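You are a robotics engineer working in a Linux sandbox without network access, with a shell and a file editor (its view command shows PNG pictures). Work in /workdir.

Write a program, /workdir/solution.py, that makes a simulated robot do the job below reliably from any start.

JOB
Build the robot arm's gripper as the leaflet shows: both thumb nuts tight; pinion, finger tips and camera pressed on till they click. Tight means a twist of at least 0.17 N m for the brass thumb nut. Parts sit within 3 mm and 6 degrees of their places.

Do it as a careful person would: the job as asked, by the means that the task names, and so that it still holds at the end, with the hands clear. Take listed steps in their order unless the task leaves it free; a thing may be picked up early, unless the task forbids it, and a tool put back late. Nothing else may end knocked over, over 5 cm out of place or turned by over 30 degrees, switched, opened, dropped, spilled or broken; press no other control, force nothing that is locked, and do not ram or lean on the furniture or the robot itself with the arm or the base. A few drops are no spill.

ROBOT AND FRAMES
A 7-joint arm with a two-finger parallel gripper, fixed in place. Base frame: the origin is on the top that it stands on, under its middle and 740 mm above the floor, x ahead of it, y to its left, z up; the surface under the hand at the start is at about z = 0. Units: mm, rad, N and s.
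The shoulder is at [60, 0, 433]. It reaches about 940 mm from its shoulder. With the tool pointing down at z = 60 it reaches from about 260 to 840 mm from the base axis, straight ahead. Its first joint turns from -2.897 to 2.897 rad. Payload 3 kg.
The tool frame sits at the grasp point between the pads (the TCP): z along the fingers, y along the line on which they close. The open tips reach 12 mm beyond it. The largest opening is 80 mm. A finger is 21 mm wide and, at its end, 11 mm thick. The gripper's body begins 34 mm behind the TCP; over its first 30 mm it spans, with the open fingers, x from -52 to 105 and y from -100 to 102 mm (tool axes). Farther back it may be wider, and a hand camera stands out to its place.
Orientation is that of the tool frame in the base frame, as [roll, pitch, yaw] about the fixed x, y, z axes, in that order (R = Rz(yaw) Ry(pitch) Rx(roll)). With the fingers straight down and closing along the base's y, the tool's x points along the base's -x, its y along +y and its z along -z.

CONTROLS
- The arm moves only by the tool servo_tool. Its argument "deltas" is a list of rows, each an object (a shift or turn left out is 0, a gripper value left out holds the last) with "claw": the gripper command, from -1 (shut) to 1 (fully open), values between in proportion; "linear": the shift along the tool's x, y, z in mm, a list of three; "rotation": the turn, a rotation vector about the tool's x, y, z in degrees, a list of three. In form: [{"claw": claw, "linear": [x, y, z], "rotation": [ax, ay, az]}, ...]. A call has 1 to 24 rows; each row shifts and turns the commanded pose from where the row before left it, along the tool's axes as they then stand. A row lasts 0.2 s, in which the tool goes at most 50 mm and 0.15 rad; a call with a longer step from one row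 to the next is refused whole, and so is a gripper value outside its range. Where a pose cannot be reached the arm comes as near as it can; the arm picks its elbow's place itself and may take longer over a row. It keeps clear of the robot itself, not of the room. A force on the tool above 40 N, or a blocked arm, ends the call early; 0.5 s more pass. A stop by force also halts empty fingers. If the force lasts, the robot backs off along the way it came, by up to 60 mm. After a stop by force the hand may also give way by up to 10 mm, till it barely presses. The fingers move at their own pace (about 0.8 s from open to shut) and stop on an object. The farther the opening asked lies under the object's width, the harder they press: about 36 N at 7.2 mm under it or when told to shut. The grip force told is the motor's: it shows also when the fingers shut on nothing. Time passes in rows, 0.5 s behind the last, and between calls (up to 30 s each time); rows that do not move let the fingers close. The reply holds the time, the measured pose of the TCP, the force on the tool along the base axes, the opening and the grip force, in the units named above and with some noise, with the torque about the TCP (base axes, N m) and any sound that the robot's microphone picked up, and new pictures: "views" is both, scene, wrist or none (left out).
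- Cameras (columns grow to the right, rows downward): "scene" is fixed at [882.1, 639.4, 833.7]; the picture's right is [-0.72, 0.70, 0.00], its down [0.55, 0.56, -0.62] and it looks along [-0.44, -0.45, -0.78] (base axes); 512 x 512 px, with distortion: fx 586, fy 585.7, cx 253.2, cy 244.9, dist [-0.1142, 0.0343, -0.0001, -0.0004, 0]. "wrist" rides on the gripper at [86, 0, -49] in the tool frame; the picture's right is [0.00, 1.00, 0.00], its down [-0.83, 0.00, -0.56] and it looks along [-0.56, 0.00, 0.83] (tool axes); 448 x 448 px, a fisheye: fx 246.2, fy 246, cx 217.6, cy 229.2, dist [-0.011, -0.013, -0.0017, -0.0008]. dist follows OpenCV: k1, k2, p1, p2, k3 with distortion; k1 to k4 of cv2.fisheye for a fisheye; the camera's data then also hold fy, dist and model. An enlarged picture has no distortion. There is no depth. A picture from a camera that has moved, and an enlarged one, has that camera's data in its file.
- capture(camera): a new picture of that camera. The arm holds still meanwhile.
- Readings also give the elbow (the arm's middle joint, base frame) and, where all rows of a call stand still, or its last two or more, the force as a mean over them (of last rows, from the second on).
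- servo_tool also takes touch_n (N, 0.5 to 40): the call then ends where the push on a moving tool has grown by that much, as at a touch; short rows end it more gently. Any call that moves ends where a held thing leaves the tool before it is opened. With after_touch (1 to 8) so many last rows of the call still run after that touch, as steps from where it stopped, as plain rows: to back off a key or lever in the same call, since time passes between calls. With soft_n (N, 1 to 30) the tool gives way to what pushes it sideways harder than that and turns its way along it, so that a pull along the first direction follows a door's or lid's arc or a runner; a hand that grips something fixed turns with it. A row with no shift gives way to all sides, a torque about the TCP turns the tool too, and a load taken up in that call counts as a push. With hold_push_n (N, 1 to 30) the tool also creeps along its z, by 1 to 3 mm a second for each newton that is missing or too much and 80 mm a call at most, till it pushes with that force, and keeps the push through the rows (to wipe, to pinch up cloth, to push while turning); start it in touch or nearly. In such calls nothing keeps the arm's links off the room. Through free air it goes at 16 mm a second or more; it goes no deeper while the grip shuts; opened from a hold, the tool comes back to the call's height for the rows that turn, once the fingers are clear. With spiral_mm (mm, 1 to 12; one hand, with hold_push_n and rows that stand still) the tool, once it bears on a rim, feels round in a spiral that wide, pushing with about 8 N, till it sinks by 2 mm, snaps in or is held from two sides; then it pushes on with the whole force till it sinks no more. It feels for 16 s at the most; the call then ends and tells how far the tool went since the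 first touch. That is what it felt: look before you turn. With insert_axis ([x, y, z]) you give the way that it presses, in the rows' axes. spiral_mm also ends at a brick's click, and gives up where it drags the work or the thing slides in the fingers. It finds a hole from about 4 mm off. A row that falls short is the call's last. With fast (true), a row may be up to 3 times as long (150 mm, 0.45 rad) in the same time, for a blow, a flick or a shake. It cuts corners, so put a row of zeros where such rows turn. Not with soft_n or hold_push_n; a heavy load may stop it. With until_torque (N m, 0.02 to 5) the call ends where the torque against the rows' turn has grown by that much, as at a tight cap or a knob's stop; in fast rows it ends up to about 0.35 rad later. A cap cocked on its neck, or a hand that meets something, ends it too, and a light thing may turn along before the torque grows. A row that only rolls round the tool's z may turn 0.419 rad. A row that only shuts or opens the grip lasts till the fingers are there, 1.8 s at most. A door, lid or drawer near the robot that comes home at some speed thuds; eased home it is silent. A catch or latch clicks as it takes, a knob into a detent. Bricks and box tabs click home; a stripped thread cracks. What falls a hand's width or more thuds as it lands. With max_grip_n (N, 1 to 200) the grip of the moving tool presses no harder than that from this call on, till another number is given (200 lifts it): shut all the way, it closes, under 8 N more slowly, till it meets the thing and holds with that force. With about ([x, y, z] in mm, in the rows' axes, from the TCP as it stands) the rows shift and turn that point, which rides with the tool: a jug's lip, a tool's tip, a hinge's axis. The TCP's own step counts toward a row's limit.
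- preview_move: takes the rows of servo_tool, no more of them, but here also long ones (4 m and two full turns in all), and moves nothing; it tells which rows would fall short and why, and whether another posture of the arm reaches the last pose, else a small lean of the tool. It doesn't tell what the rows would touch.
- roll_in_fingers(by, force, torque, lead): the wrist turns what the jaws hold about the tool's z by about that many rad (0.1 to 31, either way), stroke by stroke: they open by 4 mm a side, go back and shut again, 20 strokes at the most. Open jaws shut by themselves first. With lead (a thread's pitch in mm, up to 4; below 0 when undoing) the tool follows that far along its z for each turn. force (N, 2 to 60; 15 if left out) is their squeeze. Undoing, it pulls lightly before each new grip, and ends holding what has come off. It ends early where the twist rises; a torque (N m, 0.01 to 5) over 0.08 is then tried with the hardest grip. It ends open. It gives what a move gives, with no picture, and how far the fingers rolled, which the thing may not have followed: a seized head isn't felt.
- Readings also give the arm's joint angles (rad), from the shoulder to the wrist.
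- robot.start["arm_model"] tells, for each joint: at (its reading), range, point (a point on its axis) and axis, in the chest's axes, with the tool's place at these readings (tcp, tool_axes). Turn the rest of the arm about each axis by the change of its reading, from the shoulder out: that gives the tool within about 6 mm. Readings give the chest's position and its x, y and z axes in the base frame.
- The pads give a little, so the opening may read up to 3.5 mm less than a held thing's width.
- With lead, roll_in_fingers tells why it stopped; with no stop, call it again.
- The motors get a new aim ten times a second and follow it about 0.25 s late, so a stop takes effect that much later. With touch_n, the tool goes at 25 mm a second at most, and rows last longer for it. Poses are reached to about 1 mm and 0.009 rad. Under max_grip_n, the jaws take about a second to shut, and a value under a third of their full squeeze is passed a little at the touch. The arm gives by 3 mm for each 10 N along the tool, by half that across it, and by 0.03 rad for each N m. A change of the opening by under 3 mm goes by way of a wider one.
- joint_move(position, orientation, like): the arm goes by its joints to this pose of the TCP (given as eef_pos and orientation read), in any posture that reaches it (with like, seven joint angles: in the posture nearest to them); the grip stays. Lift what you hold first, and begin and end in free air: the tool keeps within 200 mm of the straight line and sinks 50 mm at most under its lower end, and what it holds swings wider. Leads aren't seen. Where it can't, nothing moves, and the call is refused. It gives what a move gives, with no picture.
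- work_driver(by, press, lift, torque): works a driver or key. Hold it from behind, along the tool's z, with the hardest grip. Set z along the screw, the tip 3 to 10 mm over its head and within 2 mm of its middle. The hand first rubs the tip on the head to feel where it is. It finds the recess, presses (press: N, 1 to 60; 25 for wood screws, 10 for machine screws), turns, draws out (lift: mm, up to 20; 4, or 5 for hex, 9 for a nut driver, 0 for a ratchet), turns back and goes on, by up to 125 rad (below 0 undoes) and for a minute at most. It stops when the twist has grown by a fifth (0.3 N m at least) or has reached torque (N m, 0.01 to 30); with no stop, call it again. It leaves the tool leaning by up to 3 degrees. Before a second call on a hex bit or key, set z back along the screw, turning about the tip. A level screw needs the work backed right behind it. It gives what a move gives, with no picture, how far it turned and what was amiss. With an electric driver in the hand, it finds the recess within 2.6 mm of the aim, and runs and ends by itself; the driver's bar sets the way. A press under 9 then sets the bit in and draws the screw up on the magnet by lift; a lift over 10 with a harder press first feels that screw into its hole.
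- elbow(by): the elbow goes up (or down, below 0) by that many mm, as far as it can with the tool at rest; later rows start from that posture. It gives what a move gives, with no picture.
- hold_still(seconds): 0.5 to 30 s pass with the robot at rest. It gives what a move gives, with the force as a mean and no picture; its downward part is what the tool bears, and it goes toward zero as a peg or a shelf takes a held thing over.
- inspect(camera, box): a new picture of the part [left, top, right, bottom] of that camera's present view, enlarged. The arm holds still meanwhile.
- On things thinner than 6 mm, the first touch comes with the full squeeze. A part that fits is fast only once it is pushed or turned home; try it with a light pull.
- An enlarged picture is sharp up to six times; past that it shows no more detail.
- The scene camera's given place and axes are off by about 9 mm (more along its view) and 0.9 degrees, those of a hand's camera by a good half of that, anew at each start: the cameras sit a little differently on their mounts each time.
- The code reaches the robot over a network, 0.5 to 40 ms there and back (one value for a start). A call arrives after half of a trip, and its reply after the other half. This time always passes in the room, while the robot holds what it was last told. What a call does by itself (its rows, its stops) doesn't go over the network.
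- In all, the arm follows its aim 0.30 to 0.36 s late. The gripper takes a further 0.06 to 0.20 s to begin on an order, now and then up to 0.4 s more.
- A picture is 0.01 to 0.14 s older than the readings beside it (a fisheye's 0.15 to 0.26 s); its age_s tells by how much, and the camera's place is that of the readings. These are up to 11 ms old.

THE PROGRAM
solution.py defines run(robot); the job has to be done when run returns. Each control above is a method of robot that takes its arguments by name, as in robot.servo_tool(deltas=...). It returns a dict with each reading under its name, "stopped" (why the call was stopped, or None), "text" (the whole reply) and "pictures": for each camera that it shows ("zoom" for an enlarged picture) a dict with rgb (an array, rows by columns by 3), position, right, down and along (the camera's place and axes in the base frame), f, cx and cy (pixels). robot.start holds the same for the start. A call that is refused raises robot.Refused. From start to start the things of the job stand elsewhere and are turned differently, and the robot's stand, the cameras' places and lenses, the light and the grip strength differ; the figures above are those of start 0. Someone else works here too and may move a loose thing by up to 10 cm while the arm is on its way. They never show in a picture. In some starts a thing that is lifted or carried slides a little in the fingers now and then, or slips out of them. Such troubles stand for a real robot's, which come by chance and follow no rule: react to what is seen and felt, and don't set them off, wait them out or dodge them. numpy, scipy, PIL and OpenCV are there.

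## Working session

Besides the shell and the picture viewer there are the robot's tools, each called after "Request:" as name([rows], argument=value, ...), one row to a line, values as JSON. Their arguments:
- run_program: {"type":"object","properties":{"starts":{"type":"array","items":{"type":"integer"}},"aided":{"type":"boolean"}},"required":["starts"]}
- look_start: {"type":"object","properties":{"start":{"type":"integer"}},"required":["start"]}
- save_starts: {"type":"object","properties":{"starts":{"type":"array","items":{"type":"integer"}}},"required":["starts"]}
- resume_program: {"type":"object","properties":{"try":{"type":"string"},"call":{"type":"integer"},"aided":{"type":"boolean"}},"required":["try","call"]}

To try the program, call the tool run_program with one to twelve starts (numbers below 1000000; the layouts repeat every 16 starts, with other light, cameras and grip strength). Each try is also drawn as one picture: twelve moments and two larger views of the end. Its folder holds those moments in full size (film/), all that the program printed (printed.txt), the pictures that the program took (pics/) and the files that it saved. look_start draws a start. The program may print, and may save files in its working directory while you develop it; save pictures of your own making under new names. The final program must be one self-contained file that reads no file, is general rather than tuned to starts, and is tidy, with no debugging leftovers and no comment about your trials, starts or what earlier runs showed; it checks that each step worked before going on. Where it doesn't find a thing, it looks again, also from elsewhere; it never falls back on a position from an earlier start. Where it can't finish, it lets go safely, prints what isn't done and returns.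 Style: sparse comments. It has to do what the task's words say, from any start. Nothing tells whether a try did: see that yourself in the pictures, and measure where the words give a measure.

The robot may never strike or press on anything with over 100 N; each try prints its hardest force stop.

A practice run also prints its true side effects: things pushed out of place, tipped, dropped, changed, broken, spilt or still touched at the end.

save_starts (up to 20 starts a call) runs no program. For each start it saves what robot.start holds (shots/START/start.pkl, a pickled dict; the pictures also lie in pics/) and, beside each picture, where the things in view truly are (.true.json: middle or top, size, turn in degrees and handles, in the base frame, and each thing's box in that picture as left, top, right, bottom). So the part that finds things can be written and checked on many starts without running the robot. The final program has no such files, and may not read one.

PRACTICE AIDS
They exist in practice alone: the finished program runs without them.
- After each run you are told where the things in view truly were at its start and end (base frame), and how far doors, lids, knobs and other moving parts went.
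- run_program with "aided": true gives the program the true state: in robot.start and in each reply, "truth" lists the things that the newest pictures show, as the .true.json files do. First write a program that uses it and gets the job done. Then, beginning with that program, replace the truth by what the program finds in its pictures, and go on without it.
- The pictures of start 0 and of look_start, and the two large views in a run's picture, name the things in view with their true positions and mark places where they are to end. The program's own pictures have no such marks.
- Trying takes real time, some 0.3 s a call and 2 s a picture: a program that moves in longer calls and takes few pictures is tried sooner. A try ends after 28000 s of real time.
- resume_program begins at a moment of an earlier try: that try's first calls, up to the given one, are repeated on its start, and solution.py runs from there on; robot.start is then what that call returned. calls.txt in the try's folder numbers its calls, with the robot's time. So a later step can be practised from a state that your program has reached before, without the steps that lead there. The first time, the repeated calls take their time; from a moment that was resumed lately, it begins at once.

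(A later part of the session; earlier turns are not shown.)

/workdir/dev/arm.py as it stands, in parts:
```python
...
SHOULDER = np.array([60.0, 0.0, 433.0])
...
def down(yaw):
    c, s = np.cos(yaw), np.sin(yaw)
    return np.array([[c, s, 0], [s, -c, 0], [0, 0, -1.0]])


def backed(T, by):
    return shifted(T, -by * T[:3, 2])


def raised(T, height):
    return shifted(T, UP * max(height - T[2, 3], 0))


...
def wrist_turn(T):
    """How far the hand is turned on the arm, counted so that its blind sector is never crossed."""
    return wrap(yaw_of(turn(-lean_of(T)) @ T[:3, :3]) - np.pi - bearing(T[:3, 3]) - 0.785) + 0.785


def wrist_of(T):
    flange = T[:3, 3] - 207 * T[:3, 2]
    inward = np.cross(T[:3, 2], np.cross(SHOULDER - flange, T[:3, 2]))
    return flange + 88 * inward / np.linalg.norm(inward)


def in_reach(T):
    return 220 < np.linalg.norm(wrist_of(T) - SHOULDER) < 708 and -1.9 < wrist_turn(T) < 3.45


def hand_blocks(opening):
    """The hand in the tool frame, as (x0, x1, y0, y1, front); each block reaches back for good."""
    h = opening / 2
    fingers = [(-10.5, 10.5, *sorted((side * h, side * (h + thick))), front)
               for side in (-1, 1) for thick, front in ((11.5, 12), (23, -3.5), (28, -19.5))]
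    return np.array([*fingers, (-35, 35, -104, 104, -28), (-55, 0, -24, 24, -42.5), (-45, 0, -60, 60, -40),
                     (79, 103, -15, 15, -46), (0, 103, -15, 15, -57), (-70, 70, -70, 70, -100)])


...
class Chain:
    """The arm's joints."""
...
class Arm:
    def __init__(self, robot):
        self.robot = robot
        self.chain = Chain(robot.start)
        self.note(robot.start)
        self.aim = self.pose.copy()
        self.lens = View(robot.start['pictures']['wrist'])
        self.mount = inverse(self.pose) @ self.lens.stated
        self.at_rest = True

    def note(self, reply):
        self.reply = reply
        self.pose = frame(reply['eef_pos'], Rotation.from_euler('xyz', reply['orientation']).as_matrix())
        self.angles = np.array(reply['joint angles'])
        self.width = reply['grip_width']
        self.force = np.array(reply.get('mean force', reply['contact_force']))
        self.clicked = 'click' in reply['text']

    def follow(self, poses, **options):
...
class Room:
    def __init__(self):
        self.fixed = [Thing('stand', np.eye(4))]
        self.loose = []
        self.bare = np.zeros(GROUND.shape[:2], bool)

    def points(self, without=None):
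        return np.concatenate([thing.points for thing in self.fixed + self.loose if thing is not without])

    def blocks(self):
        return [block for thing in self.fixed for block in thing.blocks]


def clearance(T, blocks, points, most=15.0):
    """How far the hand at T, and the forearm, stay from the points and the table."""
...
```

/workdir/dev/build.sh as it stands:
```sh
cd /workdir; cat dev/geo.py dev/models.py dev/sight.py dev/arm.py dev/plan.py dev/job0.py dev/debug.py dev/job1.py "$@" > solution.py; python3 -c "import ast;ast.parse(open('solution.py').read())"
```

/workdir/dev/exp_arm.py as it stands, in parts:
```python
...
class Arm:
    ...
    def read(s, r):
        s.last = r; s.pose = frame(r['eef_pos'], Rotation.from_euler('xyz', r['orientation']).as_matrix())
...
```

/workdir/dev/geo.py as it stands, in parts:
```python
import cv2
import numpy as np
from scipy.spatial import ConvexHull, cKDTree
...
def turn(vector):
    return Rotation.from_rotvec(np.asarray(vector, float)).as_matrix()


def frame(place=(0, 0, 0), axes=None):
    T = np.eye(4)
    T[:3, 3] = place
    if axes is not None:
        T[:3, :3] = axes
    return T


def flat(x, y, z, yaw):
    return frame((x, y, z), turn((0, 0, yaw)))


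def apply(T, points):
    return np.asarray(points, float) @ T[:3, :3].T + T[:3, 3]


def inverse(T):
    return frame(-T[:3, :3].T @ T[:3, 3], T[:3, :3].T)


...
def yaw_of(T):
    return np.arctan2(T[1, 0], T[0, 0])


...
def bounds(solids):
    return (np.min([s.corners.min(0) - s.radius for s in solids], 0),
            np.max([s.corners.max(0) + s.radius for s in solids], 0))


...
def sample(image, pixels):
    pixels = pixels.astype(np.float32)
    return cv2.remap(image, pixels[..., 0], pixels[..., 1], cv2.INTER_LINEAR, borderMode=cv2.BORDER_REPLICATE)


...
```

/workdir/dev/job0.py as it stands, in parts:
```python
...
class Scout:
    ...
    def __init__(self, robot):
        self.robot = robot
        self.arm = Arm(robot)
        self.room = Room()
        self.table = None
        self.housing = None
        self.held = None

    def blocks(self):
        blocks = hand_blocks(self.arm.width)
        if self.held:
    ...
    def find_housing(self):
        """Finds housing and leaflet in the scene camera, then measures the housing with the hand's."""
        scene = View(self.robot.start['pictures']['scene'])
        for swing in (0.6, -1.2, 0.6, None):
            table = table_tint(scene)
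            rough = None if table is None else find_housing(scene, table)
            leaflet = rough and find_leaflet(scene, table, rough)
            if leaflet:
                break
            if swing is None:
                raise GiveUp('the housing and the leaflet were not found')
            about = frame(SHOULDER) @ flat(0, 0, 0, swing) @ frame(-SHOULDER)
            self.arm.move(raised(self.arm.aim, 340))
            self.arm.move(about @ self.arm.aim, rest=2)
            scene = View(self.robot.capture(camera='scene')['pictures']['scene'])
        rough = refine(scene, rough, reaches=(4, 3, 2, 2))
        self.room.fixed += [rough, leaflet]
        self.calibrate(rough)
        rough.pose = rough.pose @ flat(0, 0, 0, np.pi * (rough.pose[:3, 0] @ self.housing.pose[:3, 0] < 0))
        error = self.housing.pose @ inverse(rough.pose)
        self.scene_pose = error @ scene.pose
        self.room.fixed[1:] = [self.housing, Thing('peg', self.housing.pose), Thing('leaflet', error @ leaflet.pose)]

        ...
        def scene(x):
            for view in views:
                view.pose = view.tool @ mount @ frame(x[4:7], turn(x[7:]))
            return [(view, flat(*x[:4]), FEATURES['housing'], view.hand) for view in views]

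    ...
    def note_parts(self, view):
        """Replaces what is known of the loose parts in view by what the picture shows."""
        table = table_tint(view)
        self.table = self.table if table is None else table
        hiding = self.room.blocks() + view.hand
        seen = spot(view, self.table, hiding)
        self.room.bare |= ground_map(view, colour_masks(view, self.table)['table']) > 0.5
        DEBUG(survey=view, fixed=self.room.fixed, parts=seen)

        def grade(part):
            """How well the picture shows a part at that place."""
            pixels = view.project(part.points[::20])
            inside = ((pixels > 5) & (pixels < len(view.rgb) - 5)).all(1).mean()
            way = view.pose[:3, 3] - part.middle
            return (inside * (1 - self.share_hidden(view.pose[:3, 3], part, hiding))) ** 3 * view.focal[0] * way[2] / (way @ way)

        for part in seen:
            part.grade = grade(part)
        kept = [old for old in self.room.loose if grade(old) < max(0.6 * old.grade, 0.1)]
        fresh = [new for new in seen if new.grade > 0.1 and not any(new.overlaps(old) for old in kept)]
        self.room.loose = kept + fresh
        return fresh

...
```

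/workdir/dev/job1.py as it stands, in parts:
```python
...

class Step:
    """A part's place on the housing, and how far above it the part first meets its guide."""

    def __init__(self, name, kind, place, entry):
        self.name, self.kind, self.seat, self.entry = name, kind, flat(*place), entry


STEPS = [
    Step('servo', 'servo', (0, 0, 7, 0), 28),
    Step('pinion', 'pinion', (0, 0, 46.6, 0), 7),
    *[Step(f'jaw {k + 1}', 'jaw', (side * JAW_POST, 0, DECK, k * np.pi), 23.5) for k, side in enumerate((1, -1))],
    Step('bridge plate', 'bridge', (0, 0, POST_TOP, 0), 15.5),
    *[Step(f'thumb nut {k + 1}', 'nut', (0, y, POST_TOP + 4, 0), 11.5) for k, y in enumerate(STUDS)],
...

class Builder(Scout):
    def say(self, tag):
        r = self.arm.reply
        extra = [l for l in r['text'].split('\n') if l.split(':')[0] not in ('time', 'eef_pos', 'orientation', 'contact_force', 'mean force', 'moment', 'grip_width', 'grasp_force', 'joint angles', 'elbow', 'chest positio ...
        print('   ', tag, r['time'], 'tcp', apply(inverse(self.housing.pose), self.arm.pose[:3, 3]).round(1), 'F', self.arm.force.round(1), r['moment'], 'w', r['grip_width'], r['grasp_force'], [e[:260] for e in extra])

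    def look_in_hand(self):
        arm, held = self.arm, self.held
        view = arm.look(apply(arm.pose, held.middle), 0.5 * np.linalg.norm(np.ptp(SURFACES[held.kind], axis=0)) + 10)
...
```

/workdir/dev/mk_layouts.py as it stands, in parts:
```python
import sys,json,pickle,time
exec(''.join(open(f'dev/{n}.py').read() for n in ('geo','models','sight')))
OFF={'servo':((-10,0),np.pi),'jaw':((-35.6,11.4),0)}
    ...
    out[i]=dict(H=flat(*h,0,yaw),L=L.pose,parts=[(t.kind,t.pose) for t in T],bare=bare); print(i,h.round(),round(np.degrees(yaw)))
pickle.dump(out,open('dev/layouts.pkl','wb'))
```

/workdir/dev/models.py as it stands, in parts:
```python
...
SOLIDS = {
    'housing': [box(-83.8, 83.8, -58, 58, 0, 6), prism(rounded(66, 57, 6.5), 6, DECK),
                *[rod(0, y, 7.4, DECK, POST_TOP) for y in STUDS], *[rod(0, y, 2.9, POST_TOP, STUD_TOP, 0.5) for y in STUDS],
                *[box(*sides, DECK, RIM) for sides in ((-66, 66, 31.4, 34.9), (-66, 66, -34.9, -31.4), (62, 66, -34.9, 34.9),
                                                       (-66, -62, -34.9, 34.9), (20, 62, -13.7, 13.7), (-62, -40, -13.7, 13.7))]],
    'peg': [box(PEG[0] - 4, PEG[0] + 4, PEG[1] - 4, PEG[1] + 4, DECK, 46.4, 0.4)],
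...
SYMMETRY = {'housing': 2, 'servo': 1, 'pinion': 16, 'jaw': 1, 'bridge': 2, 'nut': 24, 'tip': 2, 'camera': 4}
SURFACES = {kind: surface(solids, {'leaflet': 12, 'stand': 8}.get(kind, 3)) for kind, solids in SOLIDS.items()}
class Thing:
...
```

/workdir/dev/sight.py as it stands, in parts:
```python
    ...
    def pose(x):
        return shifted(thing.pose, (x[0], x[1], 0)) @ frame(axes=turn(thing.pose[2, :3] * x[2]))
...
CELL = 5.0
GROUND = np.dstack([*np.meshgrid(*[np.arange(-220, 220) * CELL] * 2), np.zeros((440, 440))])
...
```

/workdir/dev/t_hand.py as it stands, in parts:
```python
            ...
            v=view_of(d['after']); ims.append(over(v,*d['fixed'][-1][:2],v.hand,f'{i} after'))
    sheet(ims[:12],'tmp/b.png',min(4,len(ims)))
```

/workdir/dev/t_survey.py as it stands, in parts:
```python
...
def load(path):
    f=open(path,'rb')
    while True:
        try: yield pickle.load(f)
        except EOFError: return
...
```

```bash
cd /workdir && cat > dev/plan.py <<'E'


# ---------------------------------------------------------------- choosing a grip

class Grip:
    """A way to hold a part: over (x, y) of it, with the finger ends at height `floor`.

    The hand may lean about its closing line, stand off along the pads, and come in askew;
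    `square` is its pose on the part once the fingers have turned that straight.
    """

    def __init__(self, kind, x, y, floor, yaw, lean=0.0, off=0.0, skew=0.0):
        self.kind, self.x, self.y, self.floor, self.yaw, self.lean, self.off, self.skew = kind, x, y, floor, yaw, lean, off, skew
        upright = frame((off, 0, floor + 12 * np.cos(lean) + 10.5 * abs(np.sin(lean))), down(0) @ turn((0, lean, 0)))
        self.square, self.pose = flat(x, y, 0, yaw) @ upright, flat(x, y, 0, yaw + skew) @ upright
        self.width, self.span = self.breadth(self.square), self.breadth(self.pose)
        x, y, z = apply(inverse(self.pose), SURFACES[kind]).T
        self.depth = 12 - z[(np.abs(x) < 25) & (np.abs(y) < 25)].min(initial=12)

    def breadth(self, pose):
        x, y, z = apply(inverse(pose), SURFACES[self.kind]).T
        return 2 * np.abs(y[(np.abs(x) < 11) & (z < 12.5) & (np.abs(y) < 32)]).max(initial=0)


def grips(kind, x, y, floor, count=4, first=0.0):
    return [Grip(kind, x, y, floor, first + k * 2 * np.pi / count) for k in range(count)]


GRIPS = {
    'servo': grips('servo', -18, 0, 30.5, 2),
    'pinion': grips('pinion', 0, 0, 2.2, 16, np.pi / 16),
    'jaw': grips('jaw', 0, 0, 26.5),
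    'bridge': grips('bridge', 0, 0, 6),
    'nut': grips('nut', 0, 0, 3, 24),
    'tip': grips('tip', 0, 0, 7) + grips('tip', 0, 0, 14),
    'camera': grips('camera', 0, 0, 10) + grips('camera', 0, 0, 14.5),
}
# Grips that do for moving a part aside, each list with its handicap.
SPARE_GRIPS = {
    'servo': [(0, grips('servo', -10, 0, 22, 2) + grips('servo', -10, 0, 30.5, 2))],
    'pinion': [(0, GRIPS['pinion'])],
    'jaw': [(0, GRIPS['jaw']), (0.2, grips('jaw', -35, 22.5, 10, 2)), (0.5, grips('jaw', -62, 22.5, 12, 2))],
    'bridge': [(0, GRIPS['bridge']), *[(handicap, grips('bridge', 0, side * y, 0.8, 2, np.pi / 2))
                                       for handicap, y in ((0.8, 32), (1.0, 42), (1.3, 48)) for side in (1, -1)]],
    'nut': [(0, grips('nut', 0, 0, 4, 12))],
    'tip': [(0, grips('tip', 0, 0, 7)), (0.1, grips('tip', 0, 0, 14))],
    'camera': [(0, grips('camera', 0, 0, 8)), (0.1, grips('camera', 0, 0, 14))],
}


def room_to_grip(part, grip, points):
    """The opening to come in with, and the room that it leaves."""
    T = part.pose @ grip.pose
    if grip.width > 0 and in_reach(T) and in_reach(backed(T, grip.depth + 20)):
        for gap in (14, 8):
            blocks = hand_blocks(grip.span + gap)
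            room = clearance(T, blocks, points, 8)
            if room > (3 if gap > 8 else 1.2) and clearance(T, blocks, part.points, 2) > 1:
                return grip.span + gap, room - (gap < 14)
    return 0, 0


def fitting_grips(points, part, seat, wrist=0.0):
    """Grips with room where the part lies and at its seat, best first: (grip, opening, seat as turned)."""
    seats = [seat @ flat(0, 0, 0, k * 2 * np.pi / SYMMETRY[part.kind]) for k in range(SYMMETRY[part.kind])]
    options, at_seat = [], {}
    for grip in GRIPS[part.kind]:
        opening, space = room_to_grip(part, grip, points)
        for turned in seats if space > 0 else ():
            T, P = part.pose @ grip.pose, turned @ grip.pose
            key = (*np.round(P[:3, 0], 2), grip.floor, round(grip.width))
            if key not in at_seat:
                at_seat[key] = clearance(P, hand_blocks(grip.width + 6), points, 6) if in_reach(P) else 0
            if at_seat[key] > 1:
                effort = abs(wrist_turn(T) - wrist) + abs(wrist_turn(P) - wrist_turn(T))
                options.append((0.3 * effort + 0.3 * grip.floor - space - at_seat[key], len(options), grip, opening, turned))
    return [option[2:] for option in sorted(options)]


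def shifting_grips(points, part):
    """Grips that do for moving the part elsewhere, the least awkward first: (grip, opening)."""
    skews = (0,) if part.kind in ('nut', 'pinion') else (0, -0.2, 0.2, -0.4, 0.4, -0.6, 0.6)
    ways = [(handicap + 0.8 * abs(lean) + 0.06 * abs(off) + 2.5 * abs(skew), base, lean, off, skew)
            for handicap, bases in SPARE_GRIPS[part.kind] for base in bases for skew in skews
            for lean in (0, -0.25, 0.25, -0.5, 0.5, 0.65, 0.78, 0.88) for off in (0, -4, 4, -7, 7)]
    options = []
    for awkward, base, lean, off, skew in sorted(ways, key=lambda way: way[0]):
        if options and awkward > min(options)[0] + 0.3:
            break
        grip = Grip(part.kind, base.x, base.y, base.floor, base.yaw, lean, off, skew)
        opening, space = room_to_grip(part, grip, points)
        if space > 0:
            stretch = max(np.linalg.norm(wrist_of(part.pose @ grip.pose) - SHOULDER) - 690, 0)
            options.append((awkward + 0.02 * stretch + 1.5 / (space + 0.5), len(options), grip, opening))
    return [option[2:] for option in sorted(options)]


def free_place(room, part, grip, seat):
    """A pose on bare table where the part can be set down from this grip and taken up again to be fitted."""
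    points = room.points(without=part)
    middle = np.mean(bounds(SOLIDS[part.kind]), 0) * (1, 1, 0)
    outline = (SURFACES[part.kind][::10] - middle) * (1, 1, 0)
    bare = cv2.distanceTransform(room.bare.astype(np.uint8), cv2.DIST_L2, 5) * CELL
    places = GROUND[::5, ::5][bare[::5, ::5] > 35]
    out = np.linalg.norm(places[:, :2] - SHOULDER[:2], axis=1)
    places = places[(out > 300) & (out < 660) & (np.linalg.norm(places[:, :2] - seat[:2, 3], axis=1) > 140)]
    others = cKDTree(points[:, :2])
    effort = (np.linalg.norm(places - part.middle, axis=1) + 0.5 * np.linalg.norm(places - seat[:3, 3], axis=1)
              - 3 * np.minimum(others.query(places[:, :2])[0], 60 + part.radius))
    start = wrist_turn(part.pose @ grip.square)
    for place in places[np.argsort(effort)][:150]:
        for spin in (0, 0.5, -0.5, 1, -1, 1.6, -1.6, 2.3, -2.3, 3.1):
            there = Thing(part.kind, flat(*place, yaw_of(part.pose) + spin) @ frame(-middle))
            foot = apply(there.pose, outline + middle)
            T = there.pose @ grip.square
            if (sample(bare, foot[None, :, :2] / CELL + len(bare) / 2).min() > 25 and others.query(foot[:, :2])[0].min() > 25
                    and in_reach(T) and in_reach(backed(T, 80)) and in_reach(raised(T, 100)) and abs(wrist_turn(T) - start) < 3.5
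                    and clearance(T, hand_blocks(grip.width + 14), points) > 2.5 and fitting_grips(points, there, seat)):
                return there.pose
    return None
E
cat > dev/t_plan.py <<'E'
import sys,json,pickle,time
exec(''.join(open(f'dev/{n}.py').read() for n in ('geo','models','sight','arm','plan')))
src=open('dev/job1.py').read(); exec(src[src.index('class Step'):src.index('class Builder')])
LAY=pickle.load(open('dev/layouts.pkl','rb'))
def shift(room,part,seat,line,tag):
    t=time.time(); pts=room.points(part); g=shifting_grips(pts,part); t1=time.time()
    if not g: line.append(f'{tag}{part.kind[:3]}:NONE{part.middle[:2].round()}'); return
    g,op=g[0]; th=free_place(room,part,g,seat)
    line.append(f'{tag}{part.kind[:3]}:[{part.middle[:2].round()} {g.x},{g.y},{g.floor} L{g.lean} o{g.off} s{g.skew} r{room_to_grip(part,g,pts)[1]:.1f} ->{None if th is None else th[:2,3].round()} {t1-t:.0f}+{time.time()-t1:.0f}s]')
    if th is not None: part.pose=th
for i in map(int,sys.argv[1:]):
    d=LAY[i]; room=Room(); room.fixed+=[Thing('housing',d['H']),Thing('peg',d['H']),Thing('leaflet',d['L'])]; room.loose=[Thing(*p) for p in d['parts']]; room.bare=d['bare']
    room.bare=cv2.morphologyEx(room.bare.astype(np.uint8),cv2.MORPH_CLOSE,np.ones((41,41),np.uint8))>0
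    line=[]; t0=time.time()
    for part in room.loose:
        last=max(k for k,s in enumerate(STEPS) if s.kind==part.kind)
        pts=np.concatenate([t.points for t in room.fixed[1:2]+[Thing(s.kind,d['H']@s.seat) for s in STEPS[:last]]])
        if np.linalg.norm(part.middle-d['H'][:3,3])<160 and not fitting_grips(pts,part,d['H']@STEPS[last].seat): shift(room,part,d['H']@STEPS[last].seat,line,'EARLY ')
    for step in STEPS:
        seat=d['H']@step.seat
        c=[p for p in room.loose if p.kind==step.kind]; part=min(c,key=lambda p:np.linalg.norm(p.middle-seat[:3,3]))
        if not fitting_grips(room.points(part),part,seat,0): shift(room,part,seat,line,'')
        room.loose.remove(part); room.fixed.append(Thing(step.kind,seat))
    print(i,' '.join(line),round(time.time()-t0,1))
E
python3 dev/t_plan.py 0 1 2 3 4 5 6 7 > /tmp/a.txt & python3 dev/t_plan.py 8 9 10 11 12 13 14 15 > /tmp/b.txt; wait; cat /tmp/a.txt /tmp/b.txt
```

```text
0 EARLY tip:[[402. 183.] 0,0,14 L0 o0 s0 r4.8 ->[325. 225.] 2+0s] EARLY nut:NONE[579. 264.] jaw:[[782. 256.] 0,0,26.5 L-0.5 o0 s0 r8.0 ->[721. 181.] 0+0s] bri:[[145. 198.] 0,0,6 L0.88 o-4 s0 r4.3 ->[225. 300.] 4+0s] nut:[[579. 264.] 0,0,4 L0.5 o0 s0 r8.0 ->[625. 325.] 5+0s] 18.5
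1 EARLY nut:[[544. 228.] 0,0,4 L0 o7 s0 r4.0 ->[500. 325.] 4+0s] EARLY nut:[[399. 275.] 0,0,4 L0 o0 s0 r6.9 ->[400. 300.] 1+0s] tip:[[235. 109.] 0,0,7 L-0.25 o0 s0 r8.0 ->[300. 300.] 0+0s] 9.1
2 ser:[[275.   6.] -10,0,22 L0.25 o0 s0 r8.0 ->[340. 128.] 0+0s] 2.2
3 EARLY ser:[[ 493. -200.] -10,0,30.5 L0.5 o0 s0 r8.0 ->[ 444. -142.] 1+0s] jaw:[[ 673. -553.] 0,0,26.5 L-0.25 o0 s0 r8.0 ->[ 488. -440.] 0+0s] tip:[[255.  31.] 0,0,7 L-0.25 o0 s0 r8.0 ->[ 350. -100.] 0+0s] 3.8
4 EARLY tip:NONE[535. 258.] jaw:[[818. 237.] 0,0,26.5 L-0.25 o0 s0 r8.0 ->[687. 185.] 0+0s] tip:NONE[535. 258.] 54.4
5 EARLY tip:[[454. 212.] 0,0,14 L0.25 o-7 s0.4 r3.3 ->[425. 300.] 23+0s] bri:[[144. 135.] 0,42,0.8 L0.78 o0 s0 r8.0 ->[625. 275.] 5+0s] 30.1
6 EARLY jaw:[[ 442. -215.] 0,0,26.5 L0 o0 s0 r8.0 ->[ 341. -259.] 0+0s] EARLY bri:[[618. -75.] 0,0,6 L0 o0 s0 r8.0 ->[675. -75.] 0+0s] EARLY tip:[[ 599. -165.] 0,0,14 L0 o-7 s0 r3.6 ->[ 575. -300.] 6+0s] ser:[[ 253. -129.] -10,0,22 L0.25 o0 s0 r8.0 ->[340. -99.] 0+0s] 9.2
7 jaw:[[659. 449.] 0,0,26.5 L0.25 o0 s0 r8.0 ->[637. 380.] 0+0s] bri:[[108. 169.] 0,48,0.8 L0.78 o-7 s0.2 r1.9 ->[400. 125.] 18+0s] tip:[[225. 111.] 0,0,7 L-0.25 o0 s0 r8.0 ->[325. 150.] 0+0s] 20.6
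8 EARLY ser:[[553.  80.] -10,0,30.5 L-0.5 o0 s0 r8.0 ->[560.  49.] 1+0s] EARLY nut:[[401. 216.] 0,0,4 L-0.25 o7 s0 r0.9 ->[375.  25.] 5+0s] jaw:[[860. 235.] 0,0,26.5 L0.65 o-4 s0 r8.0 ->[703. 187.] 1+0s] 9.4
9 EARLY jaw:[[534. 269.] 0,0,26.5 L0 o0 s0 r4.9 ->[496. 252.] 1+0s] jaw:[[830. 207.] 0,0,26.5 L0.25 o0 s0 r8.0 ->[666. 189.] 0+0s] 3.0
10 EARLY tip:[[441. 226.] 0,0,14 L0 o0 s0 r8.0 ->[475. 300.] 1+0s] bri:[[183. 137.] 0,0,6 L0.65 o0 s0.4 r6.3 ->[325. 150.] 6+0s] tip:[[176. 234.] 0,0,7 L-0.5 o0 s0 r7.2 ->[200. 275.] 2+0s] cam:[[447. -17.] 0,0,8 L-0.25 o0 s0 r5.2 ->[450.  25.] 2+0s] 12.4
11 bri:[[185.  82.] 0,0,6 L0.88 o0 s0 r4.4 ->[125. 325.] 1+0s] 3.0
12 EARLY tip:[[432.  42.] 0,0,7 L0.25 o0 s0 r8.0 ->[550.  25.] 1+0s] bri:[[153. 122.] 0,0,6 L0.88 o0 s0 r5.2 ->[225. 275.] 1+0s] 4.3
13 EARLY tip:[[ 352. -377.] 0,0,14 L0 o-7 s0 r2.8 ->[ 275. -375.] 6+0s] jaw:[[252. -40.] 0,0,26.5 L0.25 o0 s0 r8.0 ->[356. -63.] 0+0s] nut:[[ 666. -516.] 0,0,4 L-0.5 o0 s0 r8.0 ->[ 575. -400.] 1+0s] 8.5
14 EARLY jaw:[[467. 290.] -35,22.5,10 L0.25 o0 s0 r8.0 ->[463. 347.] 1+0s] bri:[[158. 179.] 0,0,6 L0.88 o-7 s0 r3.6 ->[125. 325.] 4+0s] 7.2
15 EARLY tip:[[337. 399.] 0,0,7 L0 o0 s0 r5.9 ->[375. 400.] 1+0s] jaw:[[402. 749.] 0,0,26.5 L-0.5 o0 s0 r8.0 ->[415. 537.] 0+0s] jaw:[[536. 660.] 0,0,26.5 L-0.5 o0 s0 r8.0 ->[418. 545.] 0+0s] cam:[[123. 267.] 0,0,8 L-0.25 o0 s0 r6.6 ->[125. 300.] 1+0s] 4.3
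```

```bash
cd /workdir && cat > /tmp/p.py <<'E'
import sys,json,pickle,time
exec(''.join(open(f'dev/{n}.py').read() for n in ('geo','models','sight','arm','plan')))
LAY=pickle.load(open('dev/layouts.pkl','rb'))
ims=[]
for i in (0,4,5,8,13,1):
    d=LAY[i]; H=d['H']; im=np.full((600,600,3),255,np.uint8)
    for t in [Thing('housing',H),Thing('peg',H),Thing('leaflet',d['L'])]+[Thing(*p) for p in d['parts']]:
        for s in SOLIDS[t.kind]:
            q=apply(inverse(H)@t.pose,s.corners+s.radius*np.sign(s.corners-s.corners.mean(0)))[:,:2]*(1.8,-1.8)+300
            cv2.polylines(im,[cv2.convexHull(q.astype(np.int32))],True,(0,0,0),1)
    cv2.putText(im,str(i),(5,25),0,1,(0,0,255)); ims.append(im)
cv2.imwrite('tmp/b.png',np.vstack([np.hstack(ims[:3]),np.hstack(ims[3:])]))
E
python3 /tmp/p.py
```

```text
(no output)
```

View /workdir/tmp/b.png

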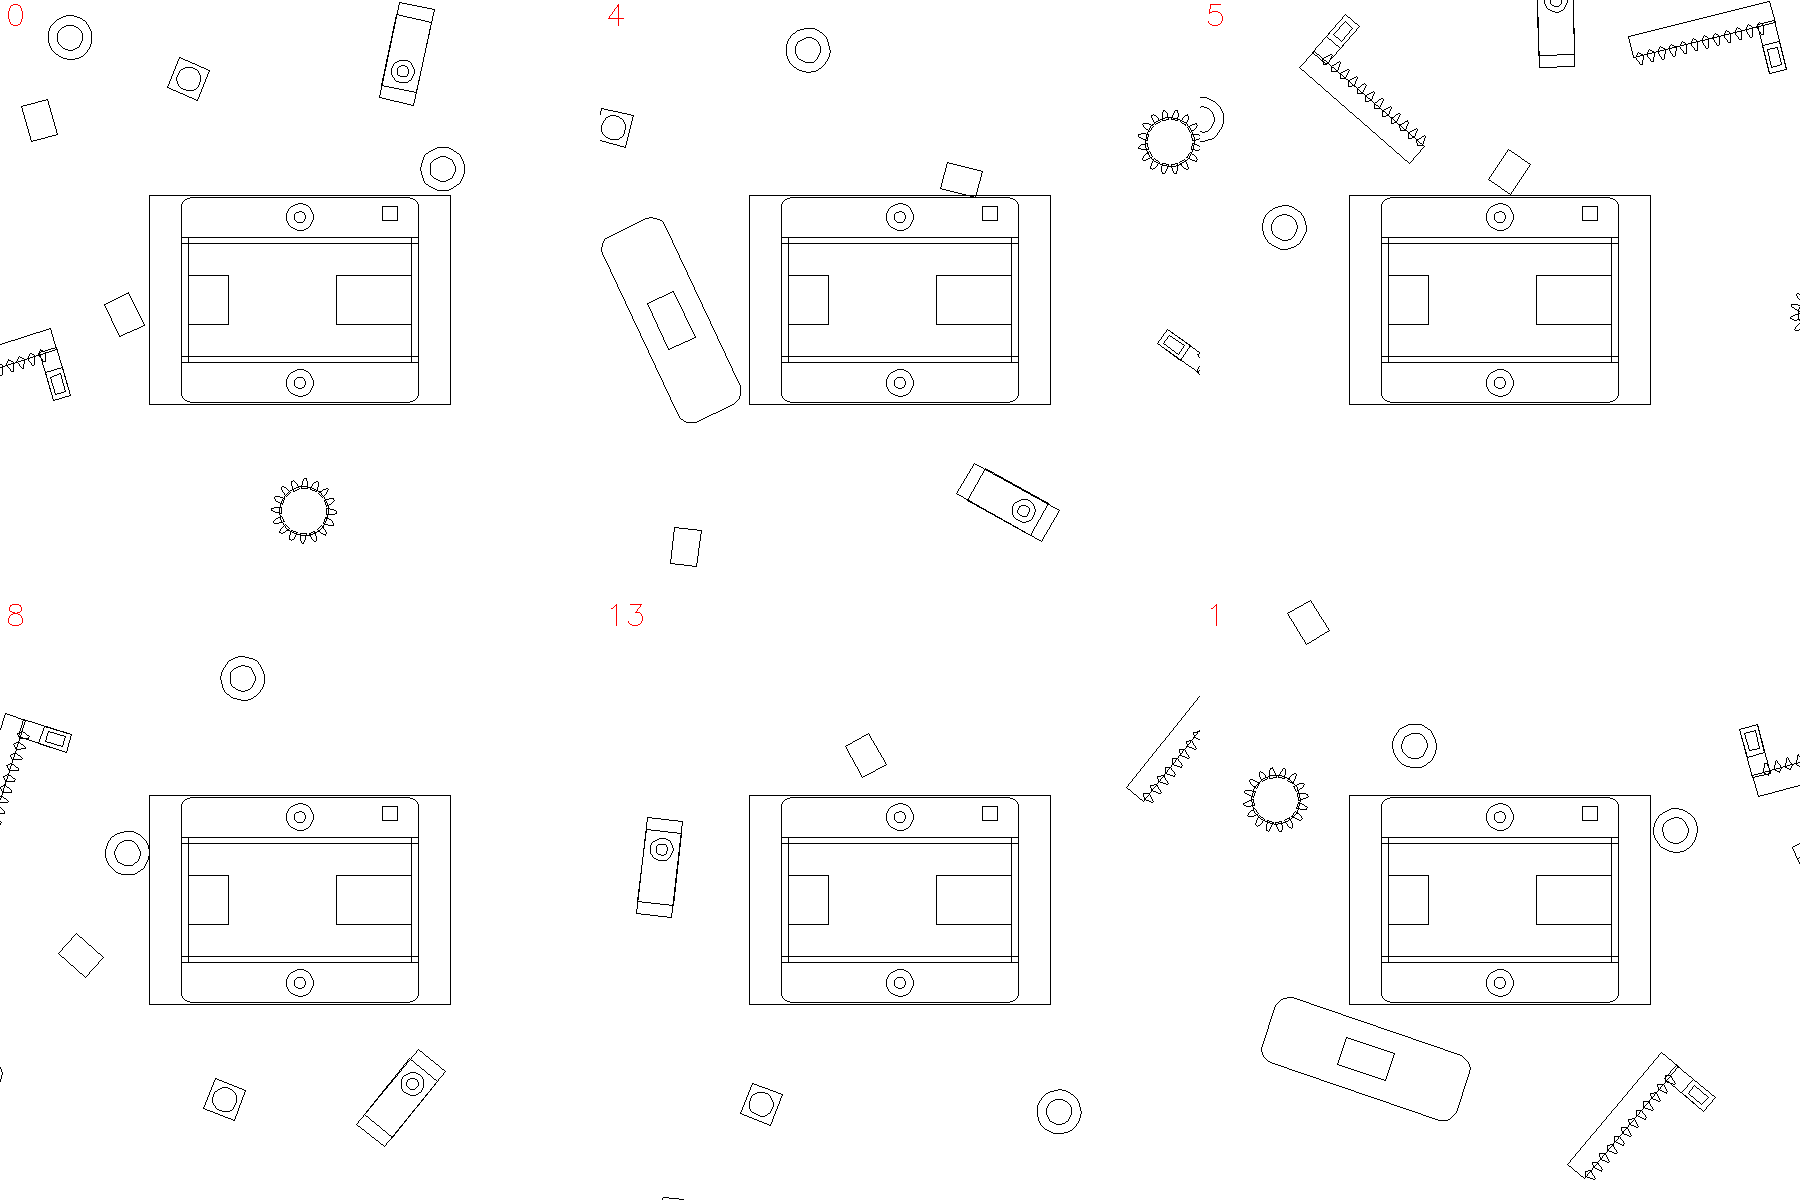

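```bash
cd /workdir && cat > /tmp/p.py <<'E'
import sys,json,pickle,time
exec(''.join(open(f'dev/{n}.py').read() for n in ('geo','models','sight','arm','plan')))
np.set_printoptions(precision=1,suppress=True)
LAY=pickle.load(open('dev/layouts.pkl','rb'))
d=LAY[4]; room=Room(); room.fixed+=[Thing('housing',d['H']),Thing('peg',d['H']),Thing('leaflet',d['L'])]; room.loose=[Thing(*p) for p in d['parts']]
part=min(room.loose,key=lambda p:np.linalg.norm(p.middle[:2]-(535,258))); pts=room.points(part); print(np.degrees(yaw_of(part.pose)))
for base in grips('tip',0,0,14):
  for lean in (0.25,0.5,0.65):
    for off in (-7,-10):
      for skew in (0.2,-0.2):
        g=Grip('tip',0,0,14,base.yaw,lean,off,skew); T=part.pose@g.pose
        if T[1,0]>-0.5: continue
        b=hand_blocks(g.span+8)
        print(round(base.yaw,2),lean,off,skew,T[:3,0],T[:3,3],round(g.width,1),in_reach(T),np.array([clearance(T,b[k:k+1] if k>2 and k!=3 else b[[k,6]]*[[1],[0.01]]-[[0]*5,[0,0,0,0,50]],pts,8) for k in range(len(b))]),round(clearance(T,b,part.points,2),1))
E
python3 /tmp/p.py
```

```text
-105.00000000000001
0.0 0.25 -7 0.2 [-0.1 -1.   0.2] [535.4 265.   28.2] 20.0 True [2.  5.8 8.  4.6 8.  8.  0.6 8.  8.  8.  8.  8. ] 2
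0.0 0.25 -7 -0.2 [-0.4 -0.9  0.2] [538.1 264.3  28.2] 20.0 True [0.  0.  7.3 8.  8.  8.  7.8 8.  8.  8.  8.  8. ] 2
0.0 0.25 -10 0.2 [-0.1 -1.   0.2] [535.6 268.   28.2] 20.0 True [5.  8.  8.  7.6 8.  8.  3.5 8.  8.  8.  8.  8. ] 2
0.0 0.25 -10 -0.2 [-0.4 -0.9  0.2] [539.5 267.   28.2] 20.0 True [0. 0. 8. 8. 8. 8. 8. 8. 8. 8. 8. 8.] 2
0.0 0.5 -7 0.2 [-0.1 -0.9  0.5] [535.4 265.   29.6] 20.0 True [0.8 8.  8.  3.  8.  8.  8.  8.  8.  8.  8.  8. ] 2
0.0 0.5 -7 -0.2 [-0.4 -0.8  0.5] [538.1 264.3  29.6] 20.0 True [0.  0.7 8.  8.  8.  8.  8.  8.  8.  8.  8.  8. ] 2
0.0 0.5 -10 0.2 [-0.1 -0.9  0.5] [535.6 268.   29.6] 20.0 True [3.4 8.  8.  5.9 8.  8.  8.  8.  8.  8.  8.  8. ] 2
0.0 0.5 -10 -0.2 [-0.4 -0.8  0.5] [539.5 267.   29.6] 20.0 True [0.  2.1 8.  8.  8.  8.  8.  8.  8.  8.  8.  8. ] 2
0.0 0.65 -7 0.2 [-0.  -0.8  0.6] [535.4 265.   29.9] 20.0 True [0.5 8.  8.  2.5 8.  8.  8.  8.  8.  8.  8.  8. ] 2
0.0 0.65 -7 -0.2 [-0.4 -0.7  0.6] [538.1 264.3  29.9] 20.0 True [0.  1.9 8.  8.  8.  8.  8.  8.  8.  8.  8.  8. ] 2
0.0 0.65 -10 0.2 [-0.  -0.8  0.6] [535.6 268.   29.9] 20.0 True [2.8 8.  8.  5.3 8.  8.  8.  8.  8.  8.  8.  8. ] 2
0.0 0.65 -10 -0.2 [-0.4 -0.7  0.6] [539.5 267.   29.9] 20.0 True [0.  3.7 8.  8.  8.  8.  8.  8.  8.  8.  8.  8. ] 2
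```

```bash
cd /workdir && python3 - <<'E'
s=open('dev/geo.py').read()
s=s.replace("import cv2\nimport numpy","from functools import cached_property\n\nimport cv2\nimport numpy")
open('dev/geo.py','w').write(s)
s=open('dev/plan.py').read()
a=s.index("        upright = frame("); b=s.index("    def breadth")
s=s[:a]+'''        upright = frame((off, 0, floor + 5 * np.cos(lean) + 10.5 * abs(np.sin(lean))), down(0) @ turn((0, lean, 0)))
        self.square, self.pose = (backed(flat(x, y, 0, a) @ upright, 7) for a in (yaw, yaw + skew))

    @cached_property
    def width(self):
        return self.breadth(self.square)

    @cached_property
    def span(self):
        return self.breadth(self.pose)

    @cached_property
    def depth(self):
        """How far the fingers reach down the part's sides."""
        x, y, z = apply(inverse(self.pose), SURFACES[self.kind]).T
        return 12 - z[(np.abs(x) < 25) & (np.abs(y) < 25)].min(initial=12)

'''+s[b:]
s=s.replace("""    'pinion': [(0, GRIPS['pinion'])],""","""    'pinion': [(0, GRIPS['pinion']), (0.3, grips('pinion', 0, 0, 7, 16, np.pi / 16))],""")
s=s.replace("""    'nut': [(0, grips('nut', 0, 0, 4, 12))],""","""    'nut': [(0, grips('nut', 0, 0, 4, 12)), (0.15, grips('nut', 0, 0, 8, 12))],""")
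s=s.replace("""    if grip.width > 0 and in_reach(T) and in_reach(backed(T, grip.depth + 20)):""","""    if in_reach(T) and clearance(T, HAND_BODY, points, 2) > 1.2 and grip.width > 0 and in_reach(backed(T, grip.depth + 20)):""")
s=s.replace("def shifting_grips(points, part):","def shifting_grips(points, part, worst=np.inf):")
s=s.replace("(0, -0.2, 0.2, -0.4, 0.4, -0.6, 0.6)","(0, -0.15, 0.15, -0.3, 0.3, -0.5, 0.5, -0.7, 0.7)")
s=s.replace("(0, -0.25, 0.25, -0.5, 0.5, 0.65, 0.78, 0.88)","(0, -0.2, 0.2, -0.35, 0.35, -0.5, 0.5, 0.65, 0.78, 0.88)")
s=s.replace("""        if options and awkward > min(options)[0] + 0.3:
""","""        if awkward > min([worst, *(option[0] + 0.1 for option in options)]):
""")
s=s.replace("options.append((awkward + 0.02 * stretch + 1.5 / (space + 0.5),","options.append((awkward + 0.02 * stretch + 3 / (space + 0.5) - 0.35,")
s=s.replace("(np.linalg.norm(places[:, :2] - seat[:2, 3], axis=1) > 140)","(np.linalg.norm(places[:, :2] - room.housing.pose[:2, 3], axis=1) > 150)")
open('dev/plan.py','w').write(s)
s=open('dev/arm.py').read()
s=s.replace('''def hand_blocks(opening):
    """The hand in the tool frame, as (x0, x1, y0, y1, front); each block reaches back for good."""
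''','''# The hand in the tool frame, as blocks (x0, x1, y0, y1, front) that reach back for good.
HAND_BODY = np.array([(-35, 35, -104, 104, -28), (-55, 0, -24, 24, -42.5), (-45, 0, -60, 60, -40),
                      (79, 103, -15, 15, -46), (0, 103, -15, 15, -57), (-70, 70, -70, 70, -100)])


def hand_blocks(opening):
''')
s=s.replace('''    return np.array([*fingers, (-35, 35, -104, 104, -28), (-55, 0, -24, 24, -42.5), (-45, 0, -60, 60, -40),
                     (79, 103, -15, 15, -46), (0, 103, -15, 15, -57), (-70, 70, -70, 70, -100)])
''','''    return np.vstack([fingers, HAND_BODY])
''')
s=s.replace("""        self.fixed = [Thing('stand', np.eye(4))]
        self.loose = []
""","""        self.housing = None
        self.fixed = [Thing('stand', np.eye(4))]
        self.fitted = []
        self.loose = []
""")
s=s.replace("for thing in self.fixed + self.loose if thing is not without","for thing in self.fixed + self.fitted + self.loose if thing is not without")
s=s.replace("return [block for thing in self.fixed for block in thing.blocks]","return [block for thing in self.fixed + self.fitted for block in thing.blocks]")
s=s.replace("""        self.clicked = 'click' in reply['text']
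""","""        self.clicked |= 'snap' in reply['text'] or 'click' in reply['text']
""")
s=s.replace("""        self.chain = Chain(robot.start)
""","""        self.chain = Chain(robot.start)
        self.clicked = False
""")
open('dev/arm.py','w').write(s)
s=open('dev/job0.py').read()
s=s.replace("        self.housing = None\n","").replace("self.housing","self.room.housing")
s=s.replace("        self.scene_pose = error @ scene.pose\n","")
s=s.replace("fixed=self.room.fixed, parts=seen","fixed=self.room.fixed + self.room.fitted, parts=seen")
open('dev/job0.py','w').write(s)
s=open('dev/t_plan.py').read()
s=s.replace("room=Room();","room=Room(); room.housing=Thing('housing',d['H']);")
s=s.replace("and not fitting_grips(pts,part,d['H']@STEPS[last].seat)","and not shifting_grips(pts,part,0.7)")
open('dev/t_plan.py','w').write(s)
E
python3 dev/t_plan.py 0 1 2 3 4 5 6 7 > /tmp/a.txt & python3 dev/t_plan.py 8 9 10 11 12 13 14 15 > /tmp/b.txt; wait; cat /tmp/a.txt /tmp/b.txt
```

```text
0 jaw:[[782. 256.] 0,0,26.5 L-0.35 o0 s0 r8.0 ->[721. 181.] 0+0s] bri:[[145. 198.] 0,0,6 L0.88 o0 s0 r5.2 ->[225. 300.] 1+0s] nut:[[579. 264.] 0,0,4 L0.5 o0 s0 r8.0 ->[575. 325.] 1+0s] tip:[[402. 183.] 0,0,14 L0.35 o0 s0 r8.0 ->[350. 175.] 0+0s] 5.7
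1 nut:[[399. 275.] 0,0,4 L0.35 o0 s0 r6.6 ->[525. 325.] 1+0s] nut:[[544. 228.] 0,0,8 L-0.35 o0 s0 r7.2 ->[600. 225.] 2+0s] tip:[[235. 109.] 0,0,7 L-0.2 o0 s0 r8.0 ->[300. 300.] 0+0s] 6.6
2 ser:[[275.   6.] -10,0,22 L0.2 o0 s0 r8.0 ->[340. 128.] 0+0s] 1.6
3 ser:[[ 493. -200.] -10,0,30.5 L0.35 o0 s0 r6.2 ->[ 591. -296.] 0+0s] jaw:[[ 673. -553.] 0,0,26.5 L-0.35 o0 s0 r8.0 ->[ 488. -440.] 0+0s] tip:[[255.  31.] 0,0,7 L-0.35 o0 s0 r8.0 ->[ 350. -100.] 0+0s] 2.3
4 EARLY tip:[[535. 258.] 0,0,7 L0.5 o-7 s0.3 r4.1 ->[575. 325.] 9+0s] jaw:[[818. 237.] 0,0,26.5 L-0.35 o0 s0 r8.0 ->[687. 185.] 0+0s] 10.9
5 EARLY tip:[[454. 212.] 0,0,14 L0.35 o-7 s0.5 r6.5 ->[375.   0.] 8+0s] bri:[[144. 135.] 0,32,0.8 L0.78 o0 s0 r5.0 ->[375. 275.] 3+0s] 13.8
6 ser:[[ 253. -129.] -10,0,22 L0.2 o0 s0 r8.0 ->[340. -99.] 0+0s] bri:[[618. -75.] 0,0,6 L0.2 o0 s0 r7.7 ->[675. -75.] 0+0s] tip:[[ 599. -165.] 0,0,14 L0.78 o0 s0 r5.1 ->[ 675. -150.] 4+0s] 6.3
7 jaw:[[659. 449.] 0,0,26.5 L0.2 o0 s0 r8.0 ->[637. 380.] 0+0s] bri:[[108. 169.] 0,48,0.8 L0.78 o-7 s-0.15 r5.0 ->[400. 150.] 13+0s] tip:[[225. 111.] 0,0,7 L-0.2 o0 s0 r8.0 ->[325. 150.] 0+0s] 15.3
8 ser:[[553.  80.] -10,0,30.5 L-0.5 o0 s0 r8.0 ->[585.  49.] 0+0s] jaw:[[860. 235.] 0,0,26.5 L0.65 o0 s0 r8.0 ->[703. 187.] 0+0s] nut:[[401. 216.] 0,0,8 L0.35 o0 s0 r7.7 ->[325. 250.] 2+0s] 5.0
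9 jaw:[[830. 207.] 0,0,26.5 L0.2 o0 s0 r8.0 ->[666. 189.] 0+0s] 2.0
10 bri:[[183. 137.] 0,0,6 L0.78 o0 s0.3 r6.9 ->[275. 225.] 4+0s] tip:[[441. 226.] 0,0,14 L0.2 o0 s0 r7.8 ->[425. 275.] 0+0s] tip:[[176. 234.] 0,0,7 L-0.5 o0 s0 r8.0 ->[200. 275.] 0+0s] cam:[[447. -17.] 0,0,14 L0.2 o0 s0 r8.0 ->[425.   0.] 0+0s] 6.1
11 bri:[[185.  82.] 0,0,6 L0.88 o0 s0 r6.4 ->[125. 325.] 0+0s] 2.2
12 bri:[[153. 122.] 0,0,6 L0.88 o0 s0 r6.4 ->[225. 275.] 0+0s] tip:[[432.  42.] 0,0,7 L0.35 o0 s0 r8.0 ->[375.  25.] 0+0s] 3.0
13 jaw:[[252. -40.] 0,0,26.5 L0.35 o0 s0 r8.0 ->[338. -65.] 0+0s] nut:[[ 666. -516.] 0,0,4 L-0.35 o0 s0 r8.0 ->[ 575. -400.] 0+0s] tip:[[ 352. -377.] 0,0,7 L0.35 o-7 s0 r5.8 ->[ 350. -450.] 3+0s] 5.5
14 jaw:[[467. 290.] -35,22.5,10 L0.2 o0 s0 r8.0 ->[463. 347.] 0+0s] bri:[[158. 179.] 0,0,6 L0.88 o-4 s0 r5.2 ->[125. 325.] 2+0s] 4.2
15 jaw:[[402. 749.] 0,0,26.5 L-0.5 o0 s0 r8.0 ->[338. 569.] 0+0s] jaw:[[536. 660.] 0,0,26.5 L-0.35 o0 s0 r8.0 ->[413. 527.] 0+0s] tip:[[337. 399.] 0,0,7 L0.35 o0 s0 r8.0 ->[400. 400.] 0+0s] cam:[[123. 267.] 0,0,8 L-0.35 o0 s0 r8.0 ->[125. 300.] 0+0s] 2.4
```

```bash
cd /workdir && grep roll_in runs/019_start2/spy.txt | sed -e 's/joint angles[^|]*|//; s/contact_force[^|]*|//' | cut -c1-6,75-420; grep -n "roll_in" runs/019_start2/calls.txt | cut -c1-150 | head -12; head -3 runs/019_start2/calls.txt | cut -c1-200
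```

```text
219 roows=0 | time: 341.5 | eef_pos: [485.3, 222.4, 82.1] | orientation: [-3.131, -0.002, -2.325] |  mean force: [0.07, 0.03, 0.1] | moment: [-0.01, -0.03, 0.0] | grip_width: 37.6 | grasp_force: 0.0 |  fingers rolled: 12.008 | strokes: 6
220 roows=0 | time: 387.6 | eef_pos: [485.3, 221.2, 80.0] | orientation: [3.141, 0.012, 1.374] |  mean force: [-0.04, -0.1, -0.02] | moment: [0.0, 0.01, -0.01] | grip_width: 37.6 | grasp_force: 0.0 |  fingers rolled: 12.008 | strokes: 5
221 roows=0 | time: 442.2 | eef_pos: [485.0, 222.4, 78.1] | orientation: [-3.135, 0.01, 1.93] |  mean force: [0.1, 0.35, 0.03] | moment: [0.0, 0.0, -0.03] | grip_width: 37.6 | grasp_force: 0.0 |  fingers rolled: 12.008 | strokes: 5
222 roows=0 | time: 504.1 | eef_pos: [484.0, 219.6, 77.8] | orientation: [3.136, 0.005, 1.056] |  mean force: [0.13, 0.18, 0.2] | moment: [0.0, 0.0, 0.0] | grip_width: 37.7 | grasp_force: 0.1 |  fingers rolled: 11.345 | strokes: 6
223 roows=0 | time: 573.9 | eef_pos: [485.2, 222.1, 77.6] | orientation: [-3.14, -0.009, -1.295] |  mean force: [-0.04, 0.0, 0.29] | moment: [0.02, 0.0, -0.03] | grip_width: 37.6 | grasp_force: 0.1 |  fingers rolled: 8.587 | strokes: 7 | stopped: the twist at the wrist rose to the torque asked for
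248 roows=0 | time: 646.4 | eef_pos: [420.0, 287.1, 83.0] | orientation: [-3.133, 0.002, 2.658] |  mean force: [0.04, 0.2, 0.33] | moment: [0.01, 0.0, 0.03] | grip_width: 38.6 | grasp_force: 0.1 |  fingers rolled: 12.008 | strokes: 5
249 roows=0 | time: 701.5 | eef_pos: [420.1, 287.0, 81.4] | orientation: [-3.129, -0.005, -3.069] |  mean force: [0.07, 0.0, -0.07] | moment: [0.0, -0.01, -0.01] | grip_width: 38.1 | grasp_force: 0.1 |  fingers rolled: 12.008 | strokes: 5
250 roows=0 | time: 758.1 | eef_pos: [420.0, 287.3, 78.9] | orientation: [-3.126, -0.016, -2.517] |  mean force: [-0.2, 0.39, 0.1] | moment: [0.01, -0.02, 0.01] | grip_width: 37.4 | grasp_force: 0.1 |  fingers rolled: 12.008 | strokes: 6
251 roows=0 | time: 788.8 | eef_pos: [420.3, 286.3, 78.2] | orientation: [-3.133, 0.022, 1.937] |  mean force: [-0.18, 0.03, 0.04] | moment: [0.01, 0.01, -0.02] | grip_width: 37.5 | grasp_force: 0.1 |  fingers rolled: 4.887 | strokes: 4 | stopped: the twist at the wrist rose to the torque asked for
219:219 341.5 s roll_in_fingers
220:220 387.6 s roll_in_fingers
221:221 442.2 s roll_in_fingers
222:222 504.1 s roll_in_fingers
223:223 573.9 s roll_in_fingers
248:248 646.4 s roll_in_fingers
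249:249 701.5 s roll_in_fingers
250:250 758.1 s roll_in_fingers
251:251 788.8 s roll_in_fingers
1 6.6 s joint_move
2 7.6 s hold_still
3 7.6 s capture
```

```bash
cd /workdir && cat > solution.py <<'E'
import numpy as np
def run(robot):
    print(robot.start['text'][:600])
    def step(deg, n=1):
        r = robot.servo_tool(deltas=[{'rotation': [0, 0, deg]}] * n + [{}] * 4)
        ms = [robot.hold_still(seconds=0.5)['moment'][2] for _ in range(3)]
        extra = [l for l in r['text'].split('\n') if l.startswith(('heard', 'stopped'))]
        print(deg * n, round(np.degrees(r['orientation'][2]), 1), r['eef_pos'][2], round(np.mean(ms), 3), r['grip_width'], r['grasp_force'], extra)
    robot.servo_tool(deltas=[{'rotation': [0, 0, -20]}] * 3)
    r = robot.servo_tool(deltas=[{'claw': -1}], max_grip_n=200)
    print([l for l in r['text'].split('\n') if 'allow' in l])
    step(0)
    for _ in range(8): step(1)
    for _ in range(10): step(3)
    for _ in range(8): step(8)
E
```

```text
(no output)
```

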